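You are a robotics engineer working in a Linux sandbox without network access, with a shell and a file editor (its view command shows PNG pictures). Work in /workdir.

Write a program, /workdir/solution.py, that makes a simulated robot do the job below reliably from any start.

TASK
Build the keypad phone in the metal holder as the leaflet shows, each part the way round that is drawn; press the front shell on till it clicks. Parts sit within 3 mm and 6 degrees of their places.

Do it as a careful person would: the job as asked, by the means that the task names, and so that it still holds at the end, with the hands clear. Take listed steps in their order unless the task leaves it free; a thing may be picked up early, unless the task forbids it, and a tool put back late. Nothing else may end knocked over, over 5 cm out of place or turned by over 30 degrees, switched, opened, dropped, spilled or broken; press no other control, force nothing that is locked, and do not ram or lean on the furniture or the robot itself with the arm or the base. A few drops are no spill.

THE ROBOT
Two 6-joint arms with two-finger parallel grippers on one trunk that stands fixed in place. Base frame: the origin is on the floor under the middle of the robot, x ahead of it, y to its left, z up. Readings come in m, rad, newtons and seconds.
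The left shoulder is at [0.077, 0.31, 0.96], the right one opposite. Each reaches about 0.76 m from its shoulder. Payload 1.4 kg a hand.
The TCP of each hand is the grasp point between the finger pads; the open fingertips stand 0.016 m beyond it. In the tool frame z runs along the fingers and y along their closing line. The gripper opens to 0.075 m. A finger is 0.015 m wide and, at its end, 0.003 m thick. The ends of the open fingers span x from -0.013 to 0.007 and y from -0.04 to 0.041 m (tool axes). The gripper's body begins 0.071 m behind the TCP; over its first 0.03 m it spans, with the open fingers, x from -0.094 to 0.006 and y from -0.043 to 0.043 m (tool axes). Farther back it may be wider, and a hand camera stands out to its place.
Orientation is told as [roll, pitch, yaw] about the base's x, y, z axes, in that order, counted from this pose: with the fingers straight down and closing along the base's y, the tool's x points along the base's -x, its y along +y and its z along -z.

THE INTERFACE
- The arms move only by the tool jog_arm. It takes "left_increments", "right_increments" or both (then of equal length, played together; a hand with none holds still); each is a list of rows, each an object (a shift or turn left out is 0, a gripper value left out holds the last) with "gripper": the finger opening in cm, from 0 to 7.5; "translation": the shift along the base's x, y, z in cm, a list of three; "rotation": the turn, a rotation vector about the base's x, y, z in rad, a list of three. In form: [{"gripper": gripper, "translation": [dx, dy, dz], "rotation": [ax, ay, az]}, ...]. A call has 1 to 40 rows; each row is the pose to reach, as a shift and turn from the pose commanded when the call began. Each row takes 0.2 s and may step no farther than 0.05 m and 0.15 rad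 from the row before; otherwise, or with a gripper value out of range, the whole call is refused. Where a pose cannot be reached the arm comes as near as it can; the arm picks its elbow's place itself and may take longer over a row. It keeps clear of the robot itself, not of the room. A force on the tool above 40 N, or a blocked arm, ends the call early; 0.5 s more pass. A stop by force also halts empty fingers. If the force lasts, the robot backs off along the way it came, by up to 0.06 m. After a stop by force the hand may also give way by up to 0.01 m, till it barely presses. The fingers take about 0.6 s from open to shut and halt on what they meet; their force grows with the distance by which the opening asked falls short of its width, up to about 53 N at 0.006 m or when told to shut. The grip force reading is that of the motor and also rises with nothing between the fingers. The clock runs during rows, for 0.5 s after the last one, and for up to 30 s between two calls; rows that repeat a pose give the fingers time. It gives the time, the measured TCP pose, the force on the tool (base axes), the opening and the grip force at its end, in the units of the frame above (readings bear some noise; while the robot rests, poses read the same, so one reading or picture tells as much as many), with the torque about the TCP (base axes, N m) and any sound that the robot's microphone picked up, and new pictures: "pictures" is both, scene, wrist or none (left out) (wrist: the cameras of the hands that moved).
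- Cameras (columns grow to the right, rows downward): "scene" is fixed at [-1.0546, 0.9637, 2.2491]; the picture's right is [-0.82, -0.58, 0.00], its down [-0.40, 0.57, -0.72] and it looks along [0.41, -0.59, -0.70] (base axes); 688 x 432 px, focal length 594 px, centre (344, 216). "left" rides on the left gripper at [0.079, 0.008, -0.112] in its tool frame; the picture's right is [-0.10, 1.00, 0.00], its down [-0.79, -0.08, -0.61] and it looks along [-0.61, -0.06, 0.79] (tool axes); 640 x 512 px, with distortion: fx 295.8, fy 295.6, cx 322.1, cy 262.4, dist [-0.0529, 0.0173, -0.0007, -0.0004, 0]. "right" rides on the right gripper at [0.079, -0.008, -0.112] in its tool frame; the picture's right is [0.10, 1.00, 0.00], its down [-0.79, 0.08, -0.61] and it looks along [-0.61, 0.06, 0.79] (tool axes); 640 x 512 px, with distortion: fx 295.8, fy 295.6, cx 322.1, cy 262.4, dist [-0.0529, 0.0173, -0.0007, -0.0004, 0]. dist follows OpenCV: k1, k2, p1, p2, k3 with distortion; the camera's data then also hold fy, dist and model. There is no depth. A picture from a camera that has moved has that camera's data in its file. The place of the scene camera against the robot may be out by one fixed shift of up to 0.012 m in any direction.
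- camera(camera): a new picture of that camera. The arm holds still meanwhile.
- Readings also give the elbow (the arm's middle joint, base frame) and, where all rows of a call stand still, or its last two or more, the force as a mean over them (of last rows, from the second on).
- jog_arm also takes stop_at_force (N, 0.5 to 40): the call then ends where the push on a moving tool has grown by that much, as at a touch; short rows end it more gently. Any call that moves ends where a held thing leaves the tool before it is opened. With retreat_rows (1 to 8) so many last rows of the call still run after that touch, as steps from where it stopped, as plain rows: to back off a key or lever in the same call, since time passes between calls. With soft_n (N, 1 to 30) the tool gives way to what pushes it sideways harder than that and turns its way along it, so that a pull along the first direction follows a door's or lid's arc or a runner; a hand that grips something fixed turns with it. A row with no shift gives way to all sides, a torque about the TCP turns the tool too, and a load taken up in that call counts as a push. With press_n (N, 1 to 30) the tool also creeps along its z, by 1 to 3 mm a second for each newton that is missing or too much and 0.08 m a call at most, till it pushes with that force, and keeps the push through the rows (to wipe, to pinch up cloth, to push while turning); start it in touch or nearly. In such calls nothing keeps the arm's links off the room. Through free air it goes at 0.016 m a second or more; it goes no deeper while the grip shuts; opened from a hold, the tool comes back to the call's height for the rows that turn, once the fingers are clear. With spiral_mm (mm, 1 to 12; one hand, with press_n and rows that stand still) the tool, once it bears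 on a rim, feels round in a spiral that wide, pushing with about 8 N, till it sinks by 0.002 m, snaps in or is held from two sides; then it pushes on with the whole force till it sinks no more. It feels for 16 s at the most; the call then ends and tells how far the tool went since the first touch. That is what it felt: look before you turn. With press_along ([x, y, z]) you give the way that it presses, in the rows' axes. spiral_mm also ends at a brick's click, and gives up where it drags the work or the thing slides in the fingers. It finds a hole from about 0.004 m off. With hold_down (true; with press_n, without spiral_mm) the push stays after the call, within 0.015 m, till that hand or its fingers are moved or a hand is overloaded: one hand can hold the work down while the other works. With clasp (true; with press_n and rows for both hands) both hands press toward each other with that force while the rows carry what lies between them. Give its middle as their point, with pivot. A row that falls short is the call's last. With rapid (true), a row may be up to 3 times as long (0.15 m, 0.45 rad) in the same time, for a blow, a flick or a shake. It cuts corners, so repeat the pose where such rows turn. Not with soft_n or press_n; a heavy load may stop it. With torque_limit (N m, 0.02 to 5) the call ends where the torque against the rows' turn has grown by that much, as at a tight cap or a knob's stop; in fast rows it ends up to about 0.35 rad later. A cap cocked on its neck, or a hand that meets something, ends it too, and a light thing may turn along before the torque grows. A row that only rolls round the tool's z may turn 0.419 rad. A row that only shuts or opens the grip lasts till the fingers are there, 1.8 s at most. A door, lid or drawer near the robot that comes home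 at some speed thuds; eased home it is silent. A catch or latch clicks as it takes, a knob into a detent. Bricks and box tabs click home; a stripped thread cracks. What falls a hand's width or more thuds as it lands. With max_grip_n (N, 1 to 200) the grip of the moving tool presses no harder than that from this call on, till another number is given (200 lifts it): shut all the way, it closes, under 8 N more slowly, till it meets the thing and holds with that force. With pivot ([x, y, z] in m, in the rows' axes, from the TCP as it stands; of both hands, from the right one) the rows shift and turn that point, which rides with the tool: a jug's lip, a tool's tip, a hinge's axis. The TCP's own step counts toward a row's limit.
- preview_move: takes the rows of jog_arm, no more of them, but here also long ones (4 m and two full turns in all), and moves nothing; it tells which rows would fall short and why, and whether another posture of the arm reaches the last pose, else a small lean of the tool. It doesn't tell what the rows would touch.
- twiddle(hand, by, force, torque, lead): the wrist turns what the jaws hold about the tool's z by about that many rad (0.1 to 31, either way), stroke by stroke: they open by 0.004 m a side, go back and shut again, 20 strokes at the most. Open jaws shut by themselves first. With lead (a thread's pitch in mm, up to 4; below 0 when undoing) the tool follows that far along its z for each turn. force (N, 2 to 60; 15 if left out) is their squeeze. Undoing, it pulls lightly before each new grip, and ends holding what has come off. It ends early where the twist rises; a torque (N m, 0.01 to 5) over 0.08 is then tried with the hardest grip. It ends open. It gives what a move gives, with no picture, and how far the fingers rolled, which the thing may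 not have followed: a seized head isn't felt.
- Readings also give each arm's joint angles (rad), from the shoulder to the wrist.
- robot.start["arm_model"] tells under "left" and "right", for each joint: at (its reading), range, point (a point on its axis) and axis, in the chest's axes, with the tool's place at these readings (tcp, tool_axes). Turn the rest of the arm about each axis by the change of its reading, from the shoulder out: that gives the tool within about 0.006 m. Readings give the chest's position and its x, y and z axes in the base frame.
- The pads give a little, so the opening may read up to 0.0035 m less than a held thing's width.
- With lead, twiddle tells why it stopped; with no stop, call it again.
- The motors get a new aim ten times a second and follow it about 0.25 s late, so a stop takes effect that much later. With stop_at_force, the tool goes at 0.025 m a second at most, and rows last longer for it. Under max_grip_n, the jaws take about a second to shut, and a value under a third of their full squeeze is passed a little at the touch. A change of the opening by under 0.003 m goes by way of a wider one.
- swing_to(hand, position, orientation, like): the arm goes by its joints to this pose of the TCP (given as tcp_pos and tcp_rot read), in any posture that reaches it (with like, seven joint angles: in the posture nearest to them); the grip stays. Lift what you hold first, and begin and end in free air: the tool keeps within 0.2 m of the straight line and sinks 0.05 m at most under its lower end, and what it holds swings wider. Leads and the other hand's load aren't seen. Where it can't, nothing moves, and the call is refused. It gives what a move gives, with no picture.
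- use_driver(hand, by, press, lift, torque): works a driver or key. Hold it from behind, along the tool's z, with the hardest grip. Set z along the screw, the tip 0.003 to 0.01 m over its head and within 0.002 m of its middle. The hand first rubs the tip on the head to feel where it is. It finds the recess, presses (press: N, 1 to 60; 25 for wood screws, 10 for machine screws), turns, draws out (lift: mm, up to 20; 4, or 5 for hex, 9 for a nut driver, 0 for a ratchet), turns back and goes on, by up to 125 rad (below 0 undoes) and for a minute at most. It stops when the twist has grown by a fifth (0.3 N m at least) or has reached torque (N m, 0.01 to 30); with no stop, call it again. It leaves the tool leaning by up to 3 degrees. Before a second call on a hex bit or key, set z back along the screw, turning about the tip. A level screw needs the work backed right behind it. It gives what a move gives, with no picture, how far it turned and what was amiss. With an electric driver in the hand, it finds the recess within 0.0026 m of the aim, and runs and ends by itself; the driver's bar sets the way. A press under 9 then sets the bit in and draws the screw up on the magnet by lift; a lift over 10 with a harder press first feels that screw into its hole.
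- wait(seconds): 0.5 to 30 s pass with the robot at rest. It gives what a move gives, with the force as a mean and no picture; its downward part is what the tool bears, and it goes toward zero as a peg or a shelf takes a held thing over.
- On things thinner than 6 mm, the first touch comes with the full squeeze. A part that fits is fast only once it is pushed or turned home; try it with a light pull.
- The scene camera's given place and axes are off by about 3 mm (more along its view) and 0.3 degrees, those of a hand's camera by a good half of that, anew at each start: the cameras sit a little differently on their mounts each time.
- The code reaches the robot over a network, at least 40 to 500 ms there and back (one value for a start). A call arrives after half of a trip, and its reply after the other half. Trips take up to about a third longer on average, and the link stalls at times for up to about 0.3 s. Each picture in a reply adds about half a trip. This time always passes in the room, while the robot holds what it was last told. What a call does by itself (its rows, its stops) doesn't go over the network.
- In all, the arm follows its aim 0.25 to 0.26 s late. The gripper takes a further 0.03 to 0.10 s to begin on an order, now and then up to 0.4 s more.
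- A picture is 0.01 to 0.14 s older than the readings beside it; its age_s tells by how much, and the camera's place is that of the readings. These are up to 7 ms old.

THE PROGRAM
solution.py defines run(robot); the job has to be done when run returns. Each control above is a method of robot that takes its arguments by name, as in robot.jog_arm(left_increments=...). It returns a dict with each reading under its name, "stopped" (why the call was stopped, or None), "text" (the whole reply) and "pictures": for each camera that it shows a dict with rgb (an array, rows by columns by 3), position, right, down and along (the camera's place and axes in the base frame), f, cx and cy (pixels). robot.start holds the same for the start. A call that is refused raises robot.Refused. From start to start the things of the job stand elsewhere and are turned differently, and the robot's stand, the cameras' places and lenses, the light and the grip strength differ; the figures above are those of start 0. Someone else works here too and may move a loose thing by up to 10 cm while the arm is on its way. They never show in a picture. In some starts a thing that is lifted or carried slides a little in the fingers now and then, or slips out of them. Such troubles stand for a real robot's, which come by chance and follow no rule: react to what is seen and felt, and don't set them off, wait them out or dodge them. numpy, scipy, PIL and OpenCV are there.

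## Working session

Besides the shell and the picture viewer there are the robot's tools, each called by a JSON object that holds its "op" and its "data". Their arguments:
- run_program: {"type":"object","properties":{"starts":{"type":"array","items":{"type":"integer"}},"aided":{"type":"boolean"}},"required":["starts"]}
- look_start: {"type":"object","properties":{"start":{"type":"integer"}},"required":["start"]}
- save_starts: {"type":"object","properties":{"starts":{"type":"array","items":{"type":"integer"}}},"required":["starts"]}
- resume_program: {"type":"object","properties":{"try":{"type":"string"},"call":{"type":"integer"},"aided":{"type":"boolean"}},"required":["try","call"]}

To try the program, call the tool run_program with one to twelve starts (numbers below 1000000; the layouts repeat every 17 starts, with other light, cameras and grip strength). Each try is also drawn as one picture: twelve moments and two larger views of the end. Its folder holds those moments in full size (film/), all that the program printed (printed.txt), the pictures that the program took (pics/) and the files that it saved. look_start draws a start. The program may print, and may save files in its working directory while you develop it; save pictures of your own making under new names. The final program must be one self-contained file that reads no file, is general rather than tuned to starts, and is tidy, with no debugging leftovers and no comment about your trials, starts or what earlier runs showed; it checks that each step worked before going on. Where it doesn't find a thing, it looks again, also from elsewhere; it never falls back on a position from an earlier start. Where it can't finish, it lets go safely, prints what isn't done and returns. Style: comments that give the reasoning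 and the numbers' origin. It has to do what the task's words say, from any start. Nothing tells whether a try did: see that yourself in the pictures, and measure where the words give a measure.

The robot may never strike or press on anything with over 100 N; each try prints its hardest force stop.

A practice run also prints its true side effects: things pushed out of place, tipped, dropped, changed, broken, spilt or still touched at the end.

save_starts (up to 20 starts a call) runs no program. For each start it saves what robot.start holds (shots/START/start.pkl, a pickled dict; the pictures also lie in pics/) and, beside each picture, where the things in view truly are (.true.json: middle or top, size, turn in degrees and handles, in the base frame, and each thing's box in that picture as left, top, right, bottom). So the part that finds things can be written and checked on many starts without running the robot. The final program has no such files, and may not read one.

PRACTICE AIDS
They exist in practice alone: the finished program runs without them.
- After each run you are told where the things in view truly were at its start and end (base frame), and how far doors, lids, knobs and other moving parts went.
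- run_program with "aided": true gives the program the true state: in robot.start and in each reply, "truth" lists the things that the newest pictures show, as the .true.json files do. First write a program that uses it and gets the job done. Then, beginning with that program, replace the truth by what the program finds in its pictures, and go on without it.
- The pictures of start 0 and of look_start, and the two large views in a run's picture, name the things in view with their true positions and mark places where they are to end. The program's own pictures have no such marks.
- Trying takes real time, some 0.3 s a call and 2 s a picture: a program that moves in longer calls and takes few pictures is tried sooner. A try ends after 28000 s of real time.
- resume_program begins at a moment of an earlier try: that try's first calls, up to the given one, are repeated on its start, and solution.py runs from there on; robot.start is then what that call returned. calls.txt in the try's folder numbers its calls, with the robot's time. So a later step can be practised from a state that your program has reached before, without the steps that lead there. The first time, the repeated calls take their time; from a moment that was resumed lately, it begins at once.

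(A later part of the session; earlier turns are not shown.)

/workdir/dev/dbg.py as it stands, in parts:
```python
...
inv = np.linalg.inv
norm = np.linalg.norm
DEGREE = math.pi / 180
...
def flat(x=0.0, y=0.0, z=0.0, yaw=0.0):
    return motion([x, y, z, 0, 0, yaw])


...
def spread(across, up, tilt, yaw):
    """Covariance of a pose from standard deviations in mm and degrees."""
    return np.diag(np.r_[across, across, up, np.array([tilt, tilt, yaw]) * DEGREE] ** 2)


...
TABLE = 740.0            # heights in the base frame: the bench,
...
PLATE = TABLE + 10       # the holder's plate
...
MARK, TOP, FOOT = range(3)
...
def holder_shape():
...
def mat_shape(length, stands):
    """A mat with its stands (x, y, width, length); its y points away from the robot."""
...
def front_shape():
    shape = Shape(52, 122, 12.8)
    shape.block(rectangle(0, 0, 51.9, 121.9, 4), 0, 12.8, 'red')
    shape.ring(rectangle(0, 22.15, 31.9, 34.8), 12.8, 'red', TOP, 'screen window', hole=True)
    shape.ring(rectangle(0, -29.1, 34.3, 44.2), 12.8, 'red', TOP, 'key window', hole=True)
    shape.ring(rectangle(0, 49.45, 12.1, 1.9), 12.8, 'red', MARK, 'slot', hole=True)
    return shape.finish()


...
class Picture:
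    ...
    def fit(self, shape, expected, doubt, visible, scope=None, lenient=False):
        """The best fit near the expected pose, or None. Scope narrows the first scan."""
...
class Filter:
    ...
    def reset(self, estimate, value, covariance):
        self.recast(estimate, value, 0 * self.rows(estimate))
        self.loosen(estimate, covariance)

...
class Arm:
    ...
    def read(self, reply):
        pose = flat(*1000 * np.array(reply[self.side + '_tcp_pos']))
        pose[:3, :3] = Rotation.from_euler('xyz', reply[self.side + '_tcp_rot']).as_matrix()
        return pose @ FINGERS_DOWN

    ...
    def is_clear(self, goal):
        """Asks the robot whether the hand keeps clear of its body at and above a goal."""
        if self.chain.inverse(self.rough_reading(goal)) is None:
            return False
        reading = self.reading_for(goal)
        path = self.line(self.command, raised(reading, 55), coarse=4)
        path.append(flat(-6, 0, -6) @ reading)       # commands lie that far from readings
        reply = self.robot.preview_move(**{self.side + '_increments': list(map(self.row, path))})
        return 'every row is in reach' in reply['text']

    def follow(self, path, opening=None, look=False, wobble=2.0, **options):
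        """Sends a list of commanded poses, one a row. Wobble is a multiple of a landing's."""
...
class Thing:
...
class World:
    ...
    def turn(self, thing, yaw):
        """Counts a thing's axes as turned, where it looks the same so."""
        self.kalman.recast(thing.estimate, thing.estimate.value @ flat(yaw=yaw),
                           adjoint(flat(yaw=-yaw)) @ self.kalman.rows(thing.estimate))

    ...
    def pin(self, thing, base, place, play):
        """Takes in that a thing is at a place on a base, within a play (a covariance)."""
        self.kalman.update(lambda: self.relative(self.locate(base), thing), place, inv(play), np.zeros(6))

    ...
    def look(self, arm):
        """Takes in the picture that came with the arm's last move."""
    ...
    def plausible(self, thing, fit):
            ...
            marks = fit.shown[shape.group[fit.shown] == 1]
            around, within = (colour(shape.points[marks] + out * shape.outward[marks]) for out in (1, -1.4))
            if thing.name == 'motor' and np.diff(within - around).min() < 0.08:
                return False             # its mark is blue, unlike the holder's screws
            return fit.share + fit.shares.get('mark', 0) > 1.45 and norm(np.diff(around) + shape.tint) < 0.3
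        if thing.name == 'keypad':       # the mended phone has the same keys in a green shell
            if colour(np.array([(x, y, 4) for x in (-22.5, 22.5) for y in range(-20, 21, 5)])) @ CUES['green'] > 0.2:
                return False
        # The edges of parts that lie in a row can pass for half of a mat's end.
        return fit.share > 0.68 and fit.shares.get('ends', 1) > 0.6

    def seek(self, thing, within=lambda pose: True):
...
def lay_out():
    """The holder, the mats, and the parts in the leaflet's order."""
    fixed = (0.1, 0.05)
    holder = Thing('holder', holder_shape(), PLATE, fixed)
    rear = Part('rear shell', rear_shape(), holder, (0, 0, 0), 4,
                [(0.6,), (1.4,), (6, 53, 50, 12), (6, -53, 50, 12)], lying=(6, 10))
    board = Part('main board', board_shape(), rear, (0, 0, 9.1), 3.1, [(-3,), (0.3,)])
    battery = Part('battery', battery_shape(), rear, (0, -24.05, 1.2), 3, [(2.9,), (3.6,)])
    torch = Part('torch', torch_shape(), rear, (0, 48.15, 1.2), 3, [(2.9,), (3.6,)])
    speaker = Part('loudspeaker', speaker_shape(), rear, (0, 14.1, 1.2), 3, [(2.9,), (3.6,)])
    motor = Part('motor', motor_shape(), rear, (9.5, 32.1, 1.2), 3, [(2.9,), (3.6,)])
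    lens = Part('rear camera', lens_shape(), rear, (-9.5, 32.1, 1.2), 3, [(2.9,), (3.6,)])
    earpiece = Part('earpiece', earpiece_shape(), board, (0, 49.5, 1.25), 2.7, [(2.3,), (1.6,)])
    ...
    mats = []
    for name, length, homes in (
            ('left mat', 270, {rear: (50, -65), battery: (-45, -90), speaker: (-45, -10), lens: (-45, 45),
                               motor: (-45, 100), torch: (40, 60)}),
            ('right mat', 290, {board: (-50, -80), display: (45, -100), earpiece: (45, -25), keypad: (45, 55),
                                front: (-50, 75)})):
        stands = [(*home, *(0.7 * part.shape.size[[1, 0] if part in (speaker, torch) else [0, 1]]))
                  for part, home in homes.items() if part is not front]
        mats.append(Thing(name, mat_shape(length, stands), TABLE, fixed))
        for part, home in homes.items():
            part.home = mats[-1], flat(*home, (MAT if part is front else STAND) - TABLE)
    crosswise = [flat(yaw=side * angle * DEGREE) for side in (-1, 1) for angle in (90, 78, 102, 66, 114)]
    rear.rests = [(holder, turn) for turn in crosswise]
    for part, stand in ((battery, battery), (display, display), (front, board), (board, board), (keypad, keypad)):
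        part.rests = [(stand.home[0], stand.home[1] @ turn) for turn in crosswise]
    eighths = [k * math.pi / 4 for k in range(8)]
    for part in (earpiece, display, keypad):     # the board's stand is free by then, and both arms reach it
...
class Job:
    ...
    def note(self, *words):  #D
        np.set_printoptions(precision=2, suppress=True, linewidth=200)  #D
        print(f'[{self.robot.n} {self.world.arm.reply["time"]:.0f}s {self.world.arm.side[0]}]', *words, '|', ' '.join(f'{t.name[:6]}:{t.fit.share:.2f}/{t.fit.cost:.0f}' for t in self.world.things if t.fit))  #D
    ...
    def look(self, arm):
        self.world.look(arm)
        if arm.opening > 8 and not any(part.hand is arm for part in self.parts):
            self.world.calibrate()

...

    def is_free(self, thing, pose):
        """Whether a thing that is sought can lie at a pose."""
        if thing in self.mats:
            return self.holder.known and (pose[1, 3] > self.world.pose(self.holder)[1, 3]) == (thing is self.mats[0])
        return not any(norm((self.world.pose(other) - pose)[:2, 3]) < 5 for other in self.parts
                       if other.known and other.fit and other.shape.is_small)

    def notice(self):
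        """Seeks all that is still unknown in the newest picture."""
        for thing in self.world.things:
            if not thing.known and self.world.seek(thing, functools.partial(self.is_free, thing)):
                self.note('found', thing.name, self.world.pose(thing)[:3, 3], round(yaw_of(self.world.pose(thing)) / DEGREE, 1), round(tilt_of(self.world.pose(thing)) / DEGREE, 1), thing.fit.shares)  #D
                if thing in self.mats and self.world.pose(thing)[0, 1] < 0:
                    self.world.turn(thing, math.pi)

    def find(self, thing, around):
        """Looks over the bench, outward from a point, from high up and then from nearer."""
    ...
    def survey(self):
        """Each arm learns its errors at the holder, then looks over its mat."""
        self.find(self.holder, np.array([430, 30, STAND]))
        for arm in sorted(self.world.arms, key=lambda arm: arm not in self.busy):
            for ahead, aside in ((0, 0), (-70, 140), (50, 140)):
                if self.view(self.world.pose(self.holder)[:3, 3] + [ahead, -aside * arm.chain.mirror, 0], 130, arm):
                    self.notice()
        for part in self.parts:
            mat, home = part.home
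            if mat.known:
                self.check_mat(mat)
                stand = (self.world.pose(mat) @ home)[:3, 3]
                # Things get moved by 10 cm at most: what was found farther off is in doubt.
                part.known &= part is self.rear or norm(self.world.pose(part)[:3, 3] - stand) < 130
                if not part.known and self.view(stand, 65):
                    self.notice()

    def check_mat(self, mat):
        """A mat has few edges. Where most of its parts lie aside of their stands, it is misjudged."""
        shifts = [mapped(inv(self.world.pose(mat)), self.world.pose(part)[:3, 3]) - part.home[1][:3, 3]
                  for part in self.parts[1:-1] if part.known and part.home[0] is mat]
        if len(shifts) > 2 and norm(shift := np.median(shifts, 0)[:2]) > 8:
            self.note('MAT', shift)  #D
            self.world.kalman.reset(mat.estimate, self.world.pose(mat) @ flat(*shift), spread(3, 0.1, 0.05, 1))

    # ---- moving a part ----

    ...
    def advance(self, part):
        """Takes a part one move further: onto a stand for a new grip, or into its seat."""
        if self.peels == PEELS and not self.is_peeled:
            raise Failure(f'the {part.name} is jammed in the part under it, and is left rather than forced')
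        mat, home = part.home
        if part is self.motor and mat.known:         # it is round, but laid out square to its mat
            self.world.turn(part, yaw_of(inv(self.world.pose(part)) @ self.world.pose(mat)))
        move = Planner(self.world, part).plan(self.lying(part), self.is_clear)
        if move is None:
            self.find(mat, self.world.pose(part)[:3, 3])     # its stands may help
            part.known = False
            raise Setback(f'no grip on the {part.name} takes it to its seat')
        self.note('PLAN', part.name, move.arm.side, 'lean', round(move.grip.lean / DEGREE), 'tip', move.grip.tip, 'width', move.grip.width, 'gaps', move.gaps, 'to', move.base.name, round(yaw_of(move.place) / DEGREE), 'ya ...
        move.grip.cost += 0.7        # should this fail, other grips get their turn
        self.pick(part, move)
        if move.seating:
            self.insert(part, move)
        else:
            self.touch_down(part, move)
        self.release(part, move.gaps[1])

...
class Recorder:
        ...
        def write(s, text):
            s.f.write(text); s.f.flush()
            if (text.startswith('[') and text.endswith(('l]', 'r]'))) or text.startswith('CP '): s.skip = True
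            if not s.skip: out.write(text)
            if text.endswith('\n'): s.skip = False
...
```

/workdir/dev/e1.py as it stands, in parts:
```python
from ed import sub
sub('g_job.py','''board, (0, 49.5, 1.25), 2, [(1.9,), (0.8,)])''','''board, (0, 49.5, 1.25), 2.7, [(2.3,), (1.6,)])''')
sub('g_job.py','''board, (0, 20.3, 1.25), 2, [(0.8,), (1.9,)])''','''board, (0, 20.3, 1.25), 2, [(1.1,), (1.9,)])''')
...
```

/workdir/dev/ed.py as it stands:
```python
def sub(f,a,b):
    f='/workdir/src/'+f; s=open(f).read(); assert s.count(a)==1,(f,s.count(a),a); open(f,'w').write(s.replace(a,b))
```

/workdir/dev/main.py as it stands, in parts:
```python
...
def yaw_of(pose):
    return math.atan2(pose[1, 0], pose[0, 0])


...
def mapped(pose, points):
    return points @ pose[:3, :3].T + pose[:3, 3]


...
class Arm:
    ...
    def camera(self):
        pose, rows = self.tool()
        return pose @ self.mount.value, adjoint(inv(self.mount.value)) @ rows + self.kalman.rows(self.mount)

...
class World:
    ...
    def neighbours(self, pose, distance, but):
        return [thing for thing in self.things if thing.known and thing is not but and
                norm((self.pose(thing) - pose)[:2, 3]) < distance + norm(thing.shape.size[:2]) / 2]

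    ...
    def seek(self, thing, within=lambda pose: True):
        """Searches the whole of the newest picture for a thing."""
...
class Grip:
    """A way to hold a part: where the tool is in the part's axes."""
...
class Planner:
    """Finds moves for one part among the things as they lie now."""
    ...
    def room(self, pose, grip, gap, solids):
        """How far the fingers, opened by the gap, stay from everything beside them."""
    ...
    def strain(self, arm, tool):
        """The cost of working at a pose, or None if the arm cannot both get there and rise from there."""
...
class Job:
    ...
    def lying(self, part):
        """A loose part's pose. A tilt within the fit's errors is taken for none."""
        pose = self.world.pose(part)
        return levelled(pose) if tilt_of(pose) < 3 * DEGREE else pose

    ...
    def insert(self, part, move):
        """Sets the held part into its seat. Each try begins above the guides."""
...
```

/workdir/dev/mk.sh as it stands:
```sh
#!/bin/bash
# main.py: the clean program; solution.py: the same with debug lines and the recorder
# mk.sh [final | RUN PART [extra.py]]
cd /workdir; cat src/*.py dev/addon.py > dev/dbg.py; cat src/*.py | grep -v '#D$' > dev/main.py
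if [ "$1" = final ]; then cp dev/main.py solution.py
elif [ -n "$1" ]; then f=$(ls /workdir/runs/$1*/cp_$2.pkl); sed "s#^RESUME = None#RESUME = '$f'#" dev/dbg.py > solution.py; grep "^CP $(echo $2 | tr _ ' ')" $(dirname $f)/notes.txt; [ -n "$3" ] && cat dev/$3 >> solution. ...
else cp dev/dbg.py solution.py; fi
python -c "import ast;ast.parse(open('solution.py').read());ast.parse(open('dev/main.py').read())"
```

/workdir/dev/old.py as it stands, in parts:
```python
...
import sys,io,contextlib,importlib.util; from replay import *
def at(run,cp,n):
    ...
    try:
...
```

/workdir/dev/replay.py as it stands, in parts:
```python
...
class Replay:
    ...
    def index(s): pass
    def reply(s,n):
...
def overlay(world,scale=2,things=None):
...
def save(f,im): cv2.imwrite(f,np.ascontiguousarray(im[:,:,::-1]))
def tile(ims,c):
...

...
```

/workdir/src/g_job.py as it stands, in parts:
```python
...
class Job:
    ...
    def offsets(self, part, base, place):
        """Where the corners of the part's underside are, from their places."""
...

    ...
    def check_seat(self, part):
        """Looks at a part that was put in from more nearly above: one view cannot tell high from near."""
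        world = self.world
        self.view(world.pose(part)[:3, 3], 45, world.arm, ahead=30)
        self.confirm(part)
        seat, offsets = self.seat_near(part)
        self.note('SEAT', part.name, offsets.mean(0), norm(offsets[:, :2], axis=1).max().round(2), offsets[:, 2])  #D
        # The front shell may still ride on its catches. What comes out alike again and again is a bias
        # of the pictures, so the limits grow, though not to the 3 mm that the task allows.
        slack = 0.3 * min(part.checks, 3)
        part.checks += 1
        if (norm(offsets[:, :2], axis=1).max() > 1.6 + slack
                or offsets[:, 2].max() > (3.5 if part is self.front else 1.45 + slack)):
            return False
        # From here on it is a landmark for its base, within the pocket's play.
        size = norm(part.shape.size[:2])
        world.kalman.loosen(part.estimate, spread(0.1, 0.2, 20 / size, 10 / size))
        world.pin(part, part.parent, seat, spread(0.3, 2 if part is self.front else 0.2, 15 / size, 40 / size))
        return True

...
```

View /tmp/a.png

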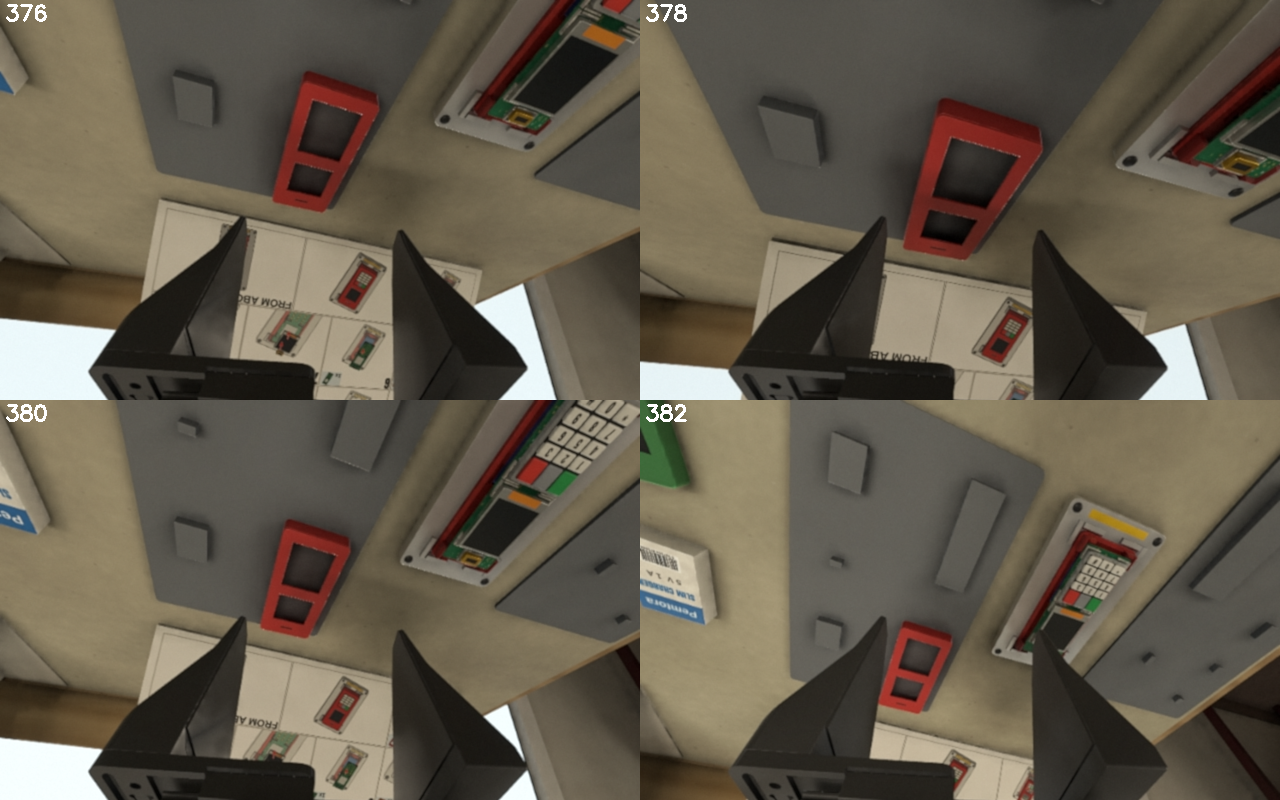

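```bash
cd /workdir/dev && cat > /tmp/t2.py <<'E'
import sys; sys.path.insert(0,'/workdir/dev')
from old import *
ims=[]
for n in (376,378,380,382):
    m,job=at('039_start102','front_shell',n)
    w=job.world; p=job.front
    o=m.World.plausible; fits=[]
    def pl(s,t,f):
        r=o(s,t,f); fits.append(f); return r
    m.World.plausible=pl
    w.seek(p)
    for f in sorted(fits,key=lambda f:-f.merit)[:2]: print(n,round(f.share,2),round(f.cost,1),len(f.shown),{k:round(float(v),2) for k,v in f.shares.items()},(w.arm.camera()[0]@f.pose)[:3,3], m.yaw_of(w.arm.camera()[0]@f.pose))
    f=max(fits,key=lambda f:f.merit); p.known=True; p.fit=f; p.estimate.value=w.arm.camera()[0]@f.pose
    ims.append(overlay(w,4,[p])[200:1300,900:1700])
save('/tmp/a.png',cv2.resize(tile(ims,4),None,fx=.6,fy=.6,interpolation=cv2.INTER_AREA))
E
rm -f /tmp/a.png; python /tmp/t2.py | grep -v "resumed\|done"
```

```text
376 0.89 0.1 255 {'outline': 0.92, 'screen window': 0.88, 'key window': 0.97, 'slot': 0.29} [ 628.42 -141.89  744.87] -1.6173007136692974
376 0.89 0.4 255 {'outline': 0.92, 'screen window': 0.88, 'key window': 0.97, 'slot': 0.29} [ 628.42 -141.89  744.87] -1.6173546357815618
378 0.89 0.3 255 {'outline': 0.91, 'screen window': 0.91, 'key window': 1.0, 'slot': 0.21} [ 628.98 -141.92  744.17] -1.6208124866348712
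378 0.73 1.5 255 {'outline': 0.82, 'screen window': 0.88, 'key window': 0.44, 'slot': 0.21} [ 628.27 -141.87  744.89] -1.627194694449655
380 0.93 0.5 255 {'outline': 0.99, 'screen window': 0.94, 'key window': 0.97, 'slot': 0.07} [ 628.5  -141.94  744.66] -1.6201935493622996
380 0.92 0.1 255 {'outline': 0.99, 'screen window': 0.91, 'key window': 0.97, 'slot': 0.0} [ 628.39 -141.95  744.77] -1.6201148879869893
382 0.92 0.6 234 {'outline': 1.0, 'screen window': 0.94, 'key window': 0.95, 'slot': 0.0} [ 630.16 -142.03  743.12] -1.6211909676205813
382 0.92 0.5 235 {'outline': 0.99, 'screen window': 0.94, 'key window': 0.95, 'slot': 0.0} [ 629.85 -142.    743.44] -1.6202104895922387
```

View /tmp/a.png

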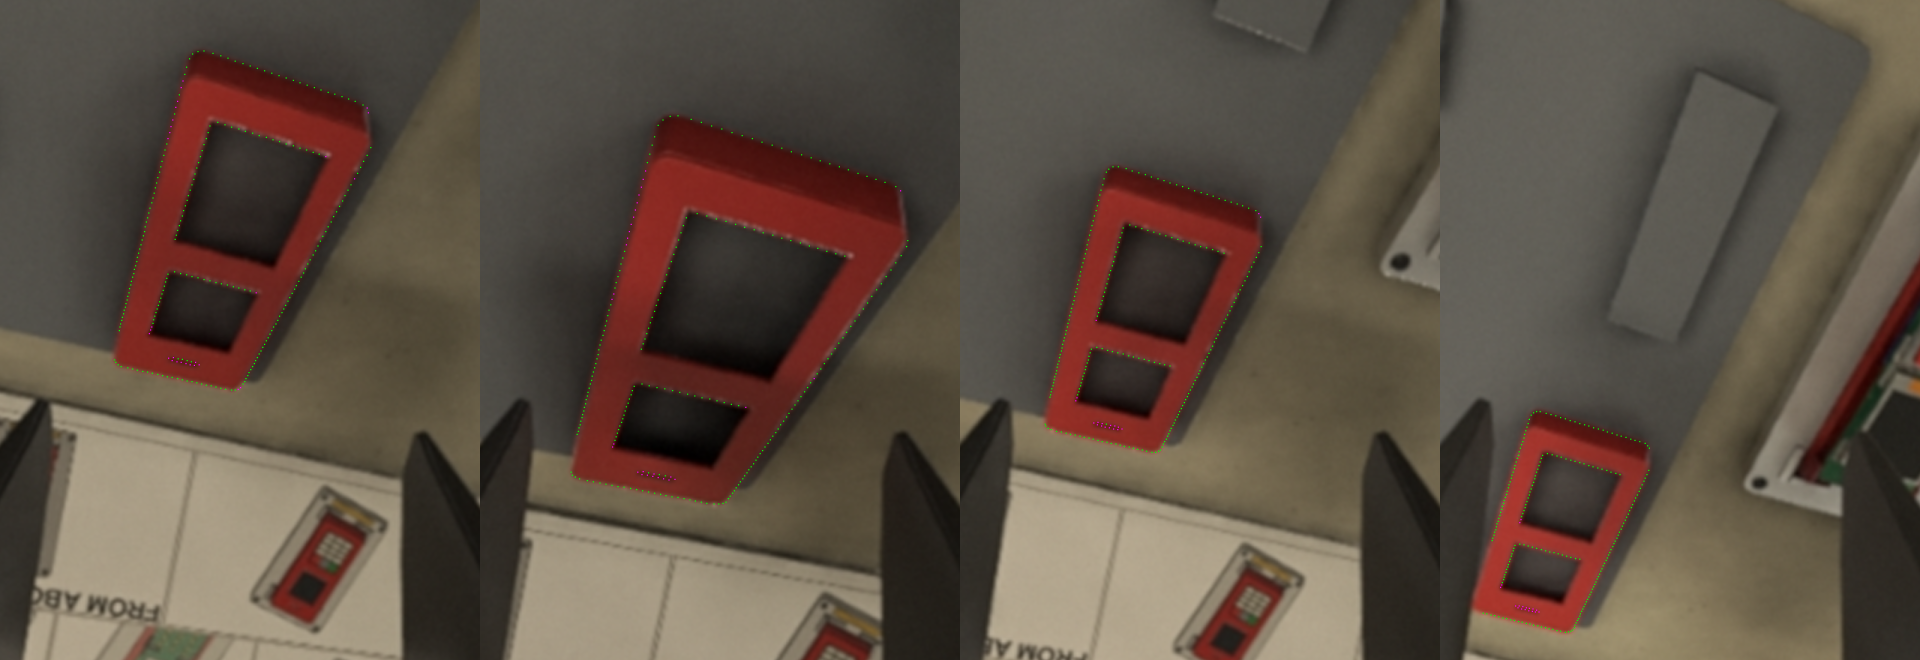

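```bash
cd /workdir/dev && python - <<'E'
from ed import sub
sub('b_shapes.py',"""12.8, 'red', MARK, 'slot', hole=True)""","""12.8, 'red', MARK, 'outline', hole=True)     # the slot""")
sub('g_job.py','''    def is_free(self, thing, pose):
        """Whether a thing that is sought can lie at a pose."""
        if thing in self.mats:
            return self.holder.known and (pose[1, 3] > self.world.pose(self.holder)[1, 3]) == (thing is self.mats[0])
        return''','''    def is_free(self, pose):
        """Whether a thing that is sought can lie at a pose."""
        return''')
sub('g_job.py','''            if not thing.known and self.world.seek(thing, functools.partial(self.is_free, thing)):
''','''            if not thing.known and thing not in self.mats:
                self.world.seek(thing, self.is_free)
                if not thing.known: continue  #D
''')
sub('g_job.py','''                if thing in self.mats and self.world.pose(thing)[0, 1] < 0:
                    self.world.turn(thing, math.pi)
''','''        for mat in self.mats:
            if not mat.known:
                self.place_mat(mat)

    def place_mat(self, mat):
        """A mat's few edges are easily mistaken, so it is placed by three or more parts on its stands."""
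        poses = {part: self.world.pose(part) for part in self.parts if part.known and part.home[0] is mat}
        best, agreeing = None, []
        for a, b in itertools.combinations(poses, 2):
            way, plan = (complex(*change[:2, 3]) for change in (poses[b] - poses[a], b.home[1] - a.home[1]))
            pose = flat(*poses[a][:2, 3], TABLE, np.angle(way / plan)) @ flat(*-a.home[1][:2, 3])
            on_stands = [part for part in poses if norm((pose @ part.home[1] - poses[part])[:2, 3]) < 8]
            if len(on_stands) > len(agreeing):
                best, agreeing = pose, on_stands
        if len(agreeing) > 2:
            self.world.kalman.reset(mat.estimate, best, spread(15, 0.1, 0.05, 10))
            mat.known = True
            for part in agreeing:
                place = part.home[1] @ flat(yaw=yaw_of(inv(best) @ poses[part]))
                self.world.pin(part, mat, place, spread(2, 50, 50, 50))
            self.note('found', mat.name, self.world.pose(mat)[:3, 3], round(yaw_of(self.world.pose(mat)) / DEGREE, 1), [p.name for p in agreeing])  #D
''')
sub('g_job.py','''        for part in self.parts:
            mat, home = part.home
            if mat.known:
                self.check_mat(mat)
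''','''        for mat, aside in zip(self.mats, (170, -170)):       # they lie on either side of the holder
            with contextlib.suppress(Failure):
                self.find(mat, self.world.pose(self.holder)[:3, 3] + [0, aside, 0])
        for part in self.parts:
            mat, home = part.home
            if mat.known:
''')
s=open('/workdir/src/g_job.py').read()
a=s.index('    def check_mat'); b=s.index('    # ---- moving a part')
s=s[:a]+s[b:]; open('/workdir/src/g_job.py','w').write(s)
sub('g_job.py','''            self.find(mat, self.world.pose(part)[:3, 3])     # its stands may help
''','')
sub('e_world.py','''        # The edges of parts that lie in a row can pass for half of a mat's end.
        return fit.share > 0.68 and fit.shares.get('ends', 1) > 0.6
''','''        return fit.share > 0.68
''')
sub('g_job.py','''    fixed = (0.1, 0.05)
    holder = Thing('holder', holder_shape(), PLATE, fixed)
''','''    holder = Thing('holder', holder_shape(), PLATE, lying=(0.1, 0.05))
''')
sub('g_job.py',"mat_shape(length, stands), TABLE, fixed))","mat_shape(length, stands)))")
E
bash mk.sh; cat > t_survey.py <<'E'
"""t_survey.py RUN.. : the logged survey pictures through the present notice()"""
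import sys,io,contextlib; from replay import *
import dbg as D
for run in sys.argv[1:]:
    r=Replay(run); job=D.Job(r); w=job.world; out=[]
    job.note=lambda *a: out.append((r.n,)+a)
    end=[int(l.split()[-1]) for l in open(r.d+'/notes.txt') if l.startswith('CP rear')][0]
    for l in r.L[1:]:
        if l[0]>end: break
        if l[1]!='jog_arm': continue
        side=[k for k in l[2] if k.endswith('increments')][0].split('_')[0]; arm=[a for a in w.arms if a.side==side][0]
        r.n=l[0]; rep=r.reply(l[0])
        class R:
            n=l[0]
            def jog_arm(s,**k): return rep
        arm.robot=R(); arm.follow([arm.command],wobble=1)
        if side in rep['pictures']: job.look(arm); job.notice()
    print(run,[(o[0],o[2],o[3][:2].round().tolist(),o[4],len(o[5])) for o in out if 'mat' in o[2]],'| end',[(w.pose(m)[:2,3].round().tolist(),round(D.yaw_of(w.pose(m))/D.DEGREE,1),m.fit and round(m.fit.share,2)) for m in job.mats if m.known],'unknown',[t.name for t in w.things if not t.known])
E
(python t_survey.py 039_start100 039_start102 039_start103 039_start110 039_start111 039_start112 029_start115 > /tmp/o1 2>&1 &  python t_survey.py 037_start31 037_start90 037_start92 037_start97 038_start48 038_start96 038_start37 038_start33 > /tmp/o2 2>&1; wait); cat /tmp/o1 /tmp/o2
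```

```text
039_start100 [(3, 'left mat', [407.0, 183.0], -84.4, 3), (3, 'right mat', [412.0, -136.0], -90.5, 3)] | end [([407.0, 182.0], -84.1, 1.0), ([413.0, -136.0], -90.5, 0.99)] unknown []
039_start102 [(3, 'left mat', [480.0, 132.0], -94.1, 3), (6, 'right mat', [554.0, -192.0], -93.4, 3)] | end [([471.0, 135.0], -91.5, None), ([554.0, -187.0], -92.9, 0.98)] unknown []
039_start103 [(3, 'right mat', [489.0, -102.0], -97.0, 4), (7, 'left mat', [511.0, 245.0], -90.7, 3)] | end [([512.0, 245.0], -90.7, None), ([495.0, -101.0], -94.6, 0.71)] unknown []
039_start110 [(3, 'left mat', [451.0, 88.0], -87.7, 3), (5, 'right mat', [484.0, -278.0], -92.7, 3)] | end [([452.0, 91.0], -89.8, 1.0), ([484.0, -276.0], -93.0, 0.95)] unknown []
039_start111 [(3, 'left mat', [526.0, 139.0], -87.2, 4), (3, 'right mat', [490.0, -190.0], -88.1, 3)] | end [([533.0, 136.0], -88.2, 1.0), ([492.0, -193.0], -89.1, 1.0)] unknown []
039_start112 [(3, 'right mat', [450.0, -61.0], -87.5, 4), (5, 'left mat', [404.0, 290.0], -90.7, 4)] | end [([401.0, 292.0], -90.3, 1.0), ([450.0, -57.0], -85.8, 1.0)] unknown []
029_start115 [(5, 'left mat', [354.0, 191.0], -91.1, 3), (14, 'right mat', [324.0, -177.0], -92.3, 3)] | end [([352.0, 192.0], -90.3, 1.0), ([323.0, -177.0], -92.4, 0.96)] unknown ['display']
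037_start31 [(3, 'left mat', [395.0, 138.0], -89.7, 3), (6, 'right mat', [376.0, -192.0], -89.4, 4)] | end [([395.0, 132.0], -88.7, 1.0), ([379.0, -198.0], -88.6, 0.99)] unknown []
037_start90 [(3, 'left mat', [438.0, 128.0], -90.2, 3), (8, 'right mat', [467.0, -214.0], -89.1, 3)] | end [([438.0, 125.0], -87.1, 1.0), ([470.0, -213.0], -88.8, 0.97)] unknown []
037_start92 [(3, 'right mat', [476.0, -48.0], -98.4, 3), (5, 'left mat', [430.0, 283.0], -85.6, 3)] | end [([432.0, 285.0], -85.9, 1.0), ([473.0, -46.0], -101.0, 0.99)] unknown []
037_start97 [(3, 'right mat', [417.0, -92.0], -84.9, 3), (7, 'left mat', [399.0, 240.0], -89.7, 3)] | end [([399.0, 243.0], -89.9, 1.0), ([405.0, -87.0], -89.8, 0.99)] unknown []
038_start48 [(3, 'left mat', [395.0, 138.0], -89.6, 3), (5, 'right mat', [377.0, -195.0], -90.3, 4)] | end [([398.0, 131.0], -88.9, 1.0), ([380.0, -199.0], -88.9, None)] unknown []
038_start96 [(3, 'left mat', [376.0, 137.0], -86.8, 3), (5, 'right mat', [391.0, -208.0], -94.4, 4)] | end [([375.0, 140.0], -88.4, 1.0), ([383.0, -204.0], -94.4, None)] unknown ['battery']
038_start37 [(3, 'left mat', [419.0, 194.0], -94.2, 3), (5, 'right mat', [400.0, -141.0], -95.4, 3)] | end [([407.0, 191.0], -90.4, 1.0), ([408.0, -143.0], -92.2, 1.0)] unknown []
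038_start33 [(3, 'left mat', [492.0, 119.0], -89.1, 3), (8, 'right mat', [502.0, -192.0], -91.0, 3)] | end [([488.0, 121.0], -88.3, 1.0), ([502.0, -191.0], -90.4, 0.99)] unknown []
```

```bash
cd /workdir/dev && cat > /tmp/t2.py <<'E'
import sys; sys.path.insert(0,'/workdir/dev')
from old import *
m,job=at('039_start103','display',388)
w=job.world; p=job.parts[8]; job.notice()
mat=job.mats[1]; bd=job.parts[6]
mat.estimate.value=m.flat(495,-101,740,-94.6*m.DEGREE)
print(w.pose(p), m.inv(w.pose(mat)@p.home[1])@w.pose(p), m.mapped(w.pose(p),p.shape.corners))
pl=m.Planner(w,p); pose=job.lying(p)
solids=[m.BENCH]
for thing in w.neighbours(pose,110,p): solids+=[s@m.inv(w.pose(thing)) for s in thing.shape.solids]
for tip in (1.1,1.9,2.9):
  for q in range(4):
    row=[]
    for lean in (0,10,20,30):
        g=m.Grip(q,lean*m.DEGREE,p.shape.size[1-q%2] if 0 else p.shape.size[1-q%2],4.5,tip,0)
        row.append((round(max(pl.room(pose,g,gap,solids) for gap in m.GAPS),1),[a.side[0] for a in w.arms if pl.strain(a,pose@g.pose)]))
    print(tip,q,row)
save('/tmp/a.png',overlay(w,2,[p,mat]))
E
rm -f /tmp/a.png; python /tmp/t2.py | grep -v "resumed\|done"
```

```text
[388 1067s r] found display [ 389.96 -155.15  751.37] -140.8 14.7 {'outline': np.float64(1.0), 'screen': np.float64(1.0), 'flex': np.float64(0.7307692307692307)} | holder:0.95/0 rear s:1.00/0 main b:0.87/0 left m:1.00/0 keypad:0.78/1 displa:0.94/2
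[[  -0.76    0.65   -0.03  389.96]
 [  -0.62   -0.74   -0.25 -155.15]
 [  -0.18   -0.17    0.97  751.37]
 [   0.      0.      0.      1.  ]] [[ 0.68  0.69  0.25 17.4 ]
 [-0.71  0.71 -0.01 -0.36]
 [-0.18 -0.17  0.97 -0.63]
 [ 0.    0.    0.    1.  ]] [[ 362.83 -149.99  751.92]
 [ 390.69 -181.88  744.43]
 [ 417.1  -160.3   750.83]
 [ 389.24 -128.42  758.32]]
1.1 0 [(9.0, []), (9.0, []), (9.0, []), (9.0, [])]
1.1 1 [(9.0, ['r']), (9.0, ['r']), (9.0, ['r']), (9.0, ['r'])]
1.1 2 [(9.0, ['r']), (9.0, ['r']), (9.0, ['r']), (9.0, ['r'])]
1.1 3 [(9.0, ['r']), (9.0, ['r']), (9.0, []), (9.0, [])]
1.9 0 [(9.0, []), (9.0, []), (9.0, []), (9.0, [])]
1.9 1 [(9.0, ['r']), (9.0, ['r']), (9.0, ['r']), (9.0, ['r'])]
1.9 2 [(9.0, ['r']), (9.0, ['r']), (9.0, ['r']), (9.0, ['r'])]
1.9 3 [(9.0, ['r']), (9.0, ['r']), (9.0, []), (9.0, [])]
2.9 0 [(9.0, []), (9.0, []), (9.0, []), (9.0, [])]
2.9 1 [(9.0, ['r']), (9.0, ['r']), (9.0, ['r']), (9.0, ['r'])]
2.9 2 [(9.0, ['r']), (9.0, ['r']), (9.0, ['r']), (9.0, ['r'])]
2.9 3 [(9.0, ['r']), (9.0, ['r']), (9.0, []), (9.0, [])]
```

View /tmp/a.png

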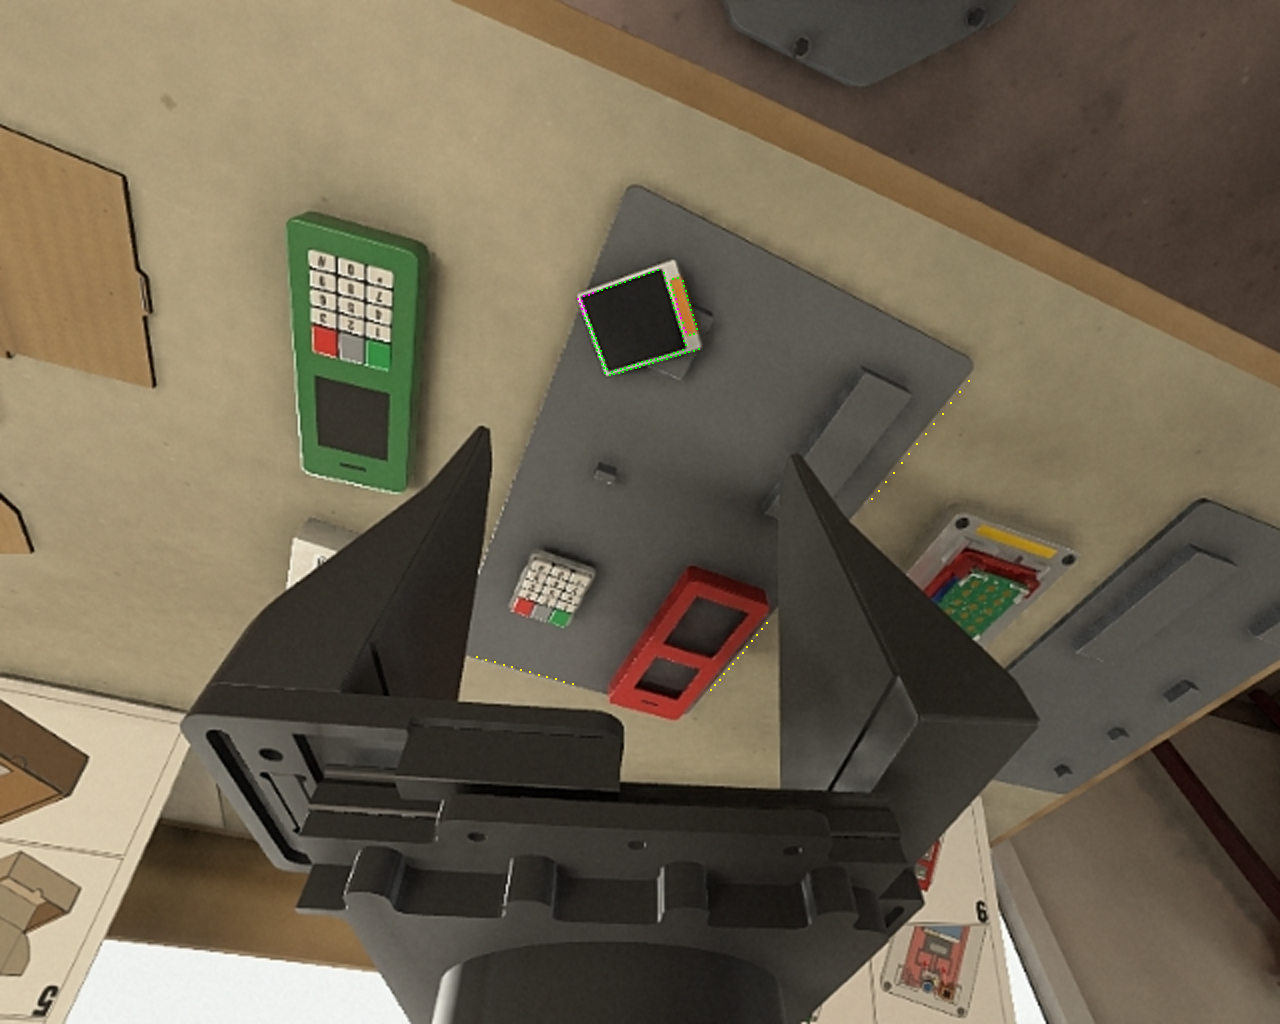

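```bash
cd /workdir && for r in 100 110 111; do echo == $r; grep "SEAT\|Trying\|RECAL\|found.*mat\|MAT" runs/039_start$r/notes.txt | cut -d'|' -f1 | cut -d'{' -f1| cut -c1-130; done; grep -B7 -A14 "RECAL 57" runs/039_start111/notes.txt | cut -c1-220
```

```text
== 100
[3 10s l] found right mat [ 411.92 -135.7   740.  ] 89.3 0.0 
[8 31s l] found left mat [406.64 182.75 740.01] 95.8 0.0 
[65 194s l] SEAT rear shell [-0.17  0.26  0.45] 0.44 [0.73 0.01 0.16 0.88] 
[86 253s l] SEAT battery [0.37 0.34 0.8 ] 0.63 [ 1.66  0.68 -0.06  0.93] 
Trying again: the battery is not down in its seat.
[104 296s l] SEAT battery [ 0.15 -0.23  0.48] 0.29 [0.26 0.93 0.71 0.04] 
[127 360s l] SEAT torch [-0.21 -0.25  0.23] 0.35 [0.38 0.11 0.09 0.36] 
[153 431s l] SEAT loudspeaker [0.05 0.41 0.02] 0.46 [-0.01  0.13  0.06 -0.08] 
[176 490s l] SEAT motor [-0.25 -0.08 -0.04] 0.27 [-0.04 -0.11 -0.05  0.02] 
[197 543s l] SEAT rear camera [ 0.41 -0.24  0.4 ] 0.53 [ 0.83  0.51 -0.04  0.28] 
[219 604s r] SEAT main board [-0.16  0.07  0.05] 0.25 [ 0.21 -0.06 -0.1   0.17] 
[243 666s r] SEAT earpiece [ 0.31 -0.2  -0.36] 0.44 [-0.46 -0.49 -0.27 -0.23] 
Trying again: the display has slid in the fingers.
[301 826s r] SEAT display [-0.37  0.12 -0.09] 0.42 [-0.15  0.15 -0.02 -0.32] 
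[320 874s r] SEAT keypad [ 0.24  0.05 -0.73] 0.28 [-0.97 -0.44 -0.48 -1.01] 
[362 993s l] SEAT front shell [-0.03 -0.09  0.16] 0.21 [ 0.35 -0.28 -0.02  0.61] 
== 110
[3 11s l] found left mat [451.35  87.71 740.01] 92.3 0.0 
[54 175s r] SEAT rear shell [-0.42  0.38  0.28] 0.56 [ 0.7   0.16 -0.14  0.41] 
[100 304s r] SEAT battery [-0.25 -0.03  0.35] 0.52 [-0.4   1.28  1.09 -0.59] 
[146 424s r] SEAT torch [-0.21 -0.1   0.32] 0.28 [0.29 0.21 0.35 0.43] 
[169 485s l] SEAT loudspeaker [-0.22 -0.03 -0.17] 0.28 [-0.16 -0.15 -0.18 -0.19] 
[215 607s r] SEAT motor [-0.15 -0.23  0.12] 0.28 [0.02 0.17 0.21 0.06] 
[241 681s l] SEAT rear camera [-0.12 -0.15  0.02] 0.22 [-0.15  0.03  0.19  0.01] 
[261 735s r] SEAT main board [-0.08 -0.29  0.79] 0.32 [1.39 0.05 0.18 1.52] 
Trying again: the main board is not down in its seat.
Trying again: stopped in row 8 (right hand): the held thing left the tool; the commanded pose is now the measured one.
Trying again: the main board is not where it was.
[299 816s r] SEAT main board [-0.13 -0.24  0.91] 0.32 [1.48 0.11 0.35 1.71] 
[322 874s r] SEAT earpiece [-0.04 -0.12  0.21] 0.16 [0.31 0.09 0.11 0.33] 
[324 880s r] found right mat [ 485.7  -272.18  740.  ] 88.0 0.0 
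Trying again: no grip on the display takes it to its seat.
Trying again: stopped in row 13 (right hand): the held thing left the tool; the commanded pose is now the measured one.
Trying again: the display is not where it was.
[388 1043s r] SEAT display [-0.36 -0.05 -0.09] 0.37 [-0.3   0.11  0.12 -0.29] 
[411 1105s r] SEAT keypad [-0.06  0.07 -0.39] 0.13 [-0.63 -0.13 -0.14 -0.65] 
[435 1168s r] SEAT front shell [-0.26  0.96 -0.8 ] 1.03 [-0.48 -1.37 -1.11 -0.22] 
== 111
[10 38s l] found left mat [531.93 136.6  740.  ] 92.0 0.0 
[21 76s r] found right mat [ 491.71 -193.27  740.01] 90.9 0.0 
[42 122s r] SEAT rear shell [0.09 0.44 0.23] 0.54 [0.16 0.17 0.3  0.28] 
RECAL 57
RECAL 58
RECAL 64
[66 200s l] SEAT battery [0.28 0.27 0.44] 0.49 [0.43 0.76 0.46 0.13] 
[136 421s r] SEAT torch [-0.02  0.14  0.15] 0.22 [ 0.19  0.38  0.12 -0.07] 
[175 518s l] SEAT loudspeaker [-0.27  0.08 -0.25] 0.35 [-0.45 -0.2  -0.05 -0.3 ] 
Trying again: the motor sits too deep in the fingers.
[233 669s r] SEAT motor [0.31 0.11 0.05] 0.35 [-0.12  0.1   0.23  0.01] 
[257 738s l] SEAT rear camera [-0.08 -0.23  0.3 ] 0.3 [0.51 0.27 0.09 0.32] 
[277 794s r] SEAT main board [-0.39  0.15 -0.11] 0.46 [ 0.05 -0.23 -0.27  0.01] 
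[300 857s r] SEAT earpiece [-0.25  0.11  0.21] 0.29 [0.24 0.13 0.18 0.29] 
Trying again: stopped in row 8 (right hand): the held thing left the tool; the commanded pose is now the measured one.
Trying again: the display is not where it was.
[353 981s r] SEAT display [-0.06 -0.08  0.07] 0.13 [0.04 0.06 0.1  0.09] 
[385 1056s r] SEAT keypad [-0.42  0.9  -0.53] 1.03 [-0.91 -0.07 -0.15 -0.99] 
[405 1106s r] SEAT front shell [ 0.12 -0.7   0.44] 0.72 [0.5  0.49 0.39 0.4 ] 
[52 152s l] lifted 51.3 [0.46 0.02 1.27 0.   0.01 0.  ] [ 0.95  0.01  0.59  0.   -0.01  0.  ] | left m:1.00/0 batter:0.92/4 loudsp:0.99/1 motor:1.00/0 rear c:1.00/0
[54 163s l] go [-1.39  2.48  2.56] | holder:0.94/1 front :0.87/1 rear s:0.96/7 main b:0.92/1 batter:0.92/1
[54 163s l] at [-2.74 -1.45 22.99] 3.17 [0.36 0.18 0.37] [-5.5, 4.3, -0.8] | holder:0.94/1 front :0.87/1 rear s:0.96/7 main b:0.92/1 batter:0.92/1
[55 166s l] go [0.99 0.1  2.97] | holder:0.94/11 front :0.87/5 rear s:0.97/3 main b:0.87/1 batter:0.97/1
[55 166s l] at [-0.13  1.24 11.47] 1.34 [0.32 0.15 0.33] [-5.2, 4.2, 0.0] | holder:0.94/11 front :0.87/5 rear s:0.97/3 main b:0.87/1 batter:0.97/1
[56 170s l] go [-1.2   0.25 -1.26] | holder:0.94/7 front :0.83/1 rear s:0.95/1 main b:0.89/1 batter:0.98/0
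[56 170s l] at [-0.28 -1.2   3.25] 1.39 [0.3  0.14 0.3 ] [-1.1, 0.7, -0.1] | holder:0.94/7 front :0.83/1 rear s:0.95/1 main b:0.89/1 batter:0.98/0
RECAL 57
[57 173s l] go [ 2.87 -1.    2.22] | holder:0.96/1 front :0.90/1 rear s:0.98/4 main b:0.82/0 batter:0.98/1
[57 173s l] at [1.11 3.01 6.7 ] 3.25 [0.27 0.14 0.28] [4.0, -2.8, -2.3] | holder:0.96/1 front :0.90/1 rear s:0.98/4 main b:0.82/0 batter:0.98/1
RECAL 58
[58 177s l] go [-4.01  5.28  4.33] | holder:0.94/3 front :0.80/0 rear s:0.94/1 main b:0.86/1 batter:0.74/5
[58 177s l] at [-5.51 -4.22  9.04] 7.03 [0.27 0.14 0.28] [5.3, -4.4, 3.7] | holder:0.94/3 front :0.80/0 rear s:0.94/1 main b:0.86/1 batter:0.74/5
[59 181s l] go [ 0.53 -0.54 -4.03] | holder:0.95/12 front :0.85/3 rear s:0.97/4 main b:0.84/1 batter:0.66/1
[59 181s l] slid [ 0.53  0.1   1.85 -0.01 -0.02 -0.  ] 0.6612903225806451 | holder:0.95/12 front :0.85/3 rear s:0.97/4 main b:0.84/1 batter:0.95/3
[59 181s l] at [0.73 0.35 0.98] 0.97 [0.35 0.18 0.41] [-2.6, 2.9, 1.4] | holder:0.95/12 front :0.85/3 rear s:0.97/4 main b:0.84/1 batter:0.95/3
[60 185s l] go [ 0.23 -0.5  -3.3 ] | holder:0.94/4 front :0.81/2 rear s:0.98/5 main b:0.86/0 batter:0.66/1
[60 185s l] at [0.32 0.22 1.07] 0.44 [0.32 0.15 0.35] [-0.4, 0.7, 0.9] | holder:0.94/4 front :0.81/2 rear s:0.98/5 main b:0.86/0 batter:0.66/1
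[61 188s l] sunk | holder:0.94/4 front :0.81/2 rear s:0.98/5 main b:0.86/0 batter:0.66/1
[61 188s l] at [0.33 0.24 0.98] 0.47 [0.31 0.14 0.32] [1.2, 0.4, 2.4] | holder:0.94/3 front :0.82/2 rear s:0.98/1 main b:0.82/0 batter:0.65/0
RECAL 64
[66 200s l] go [ -4.54   1.68 -12.65] | holder:0.94/3 front :0.76/1 rear s:0.94/14 main b:0.82/1 left m:1.00/0 right :1.00/0 batter:0.92/2 torch:0.97/1 earpie:0.65/1
```

```bash
cd /workdir/dev && python - <<'E'
from ed import sub
sub('g_job.py','''        # The front shell may still ride on its catches. What comes out alike again and again is a bias
        # of the pictures, so the limits grow, though not to the 3 mm that the task allows.
        slack = 0.3 * min(part.checks, 3)
        part.checks += 1
        if (norm(offsets[:, :2], axis=1).max() > 1.6 + slack
                or offsets[:, 2].max() > (3.5 if part is self.front else 1.45 + slack)):
            return False
''','''        # A part that hangs on a guide is nearly that high there; the front shell may still ride on
        # its catches. What comes out alike again and again is a bias of the pictures, so the limits
        # grow, though not to the 3 mm that the task allows.
        slack = 0.3 * min(part.checks, 3)
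        part.checks += 1
        height = 1.45 if part.shape.is_small or part.entry < 3 else 1.85
        if (norm(offsets[:, :2], axis=1).max() > 1.6 + slack
                or offsets[:, 2].max() > (3.5 if part is self.front else height + slack)):
            return False
''')
E
bash mk.sh
```

```text
(no output)
```

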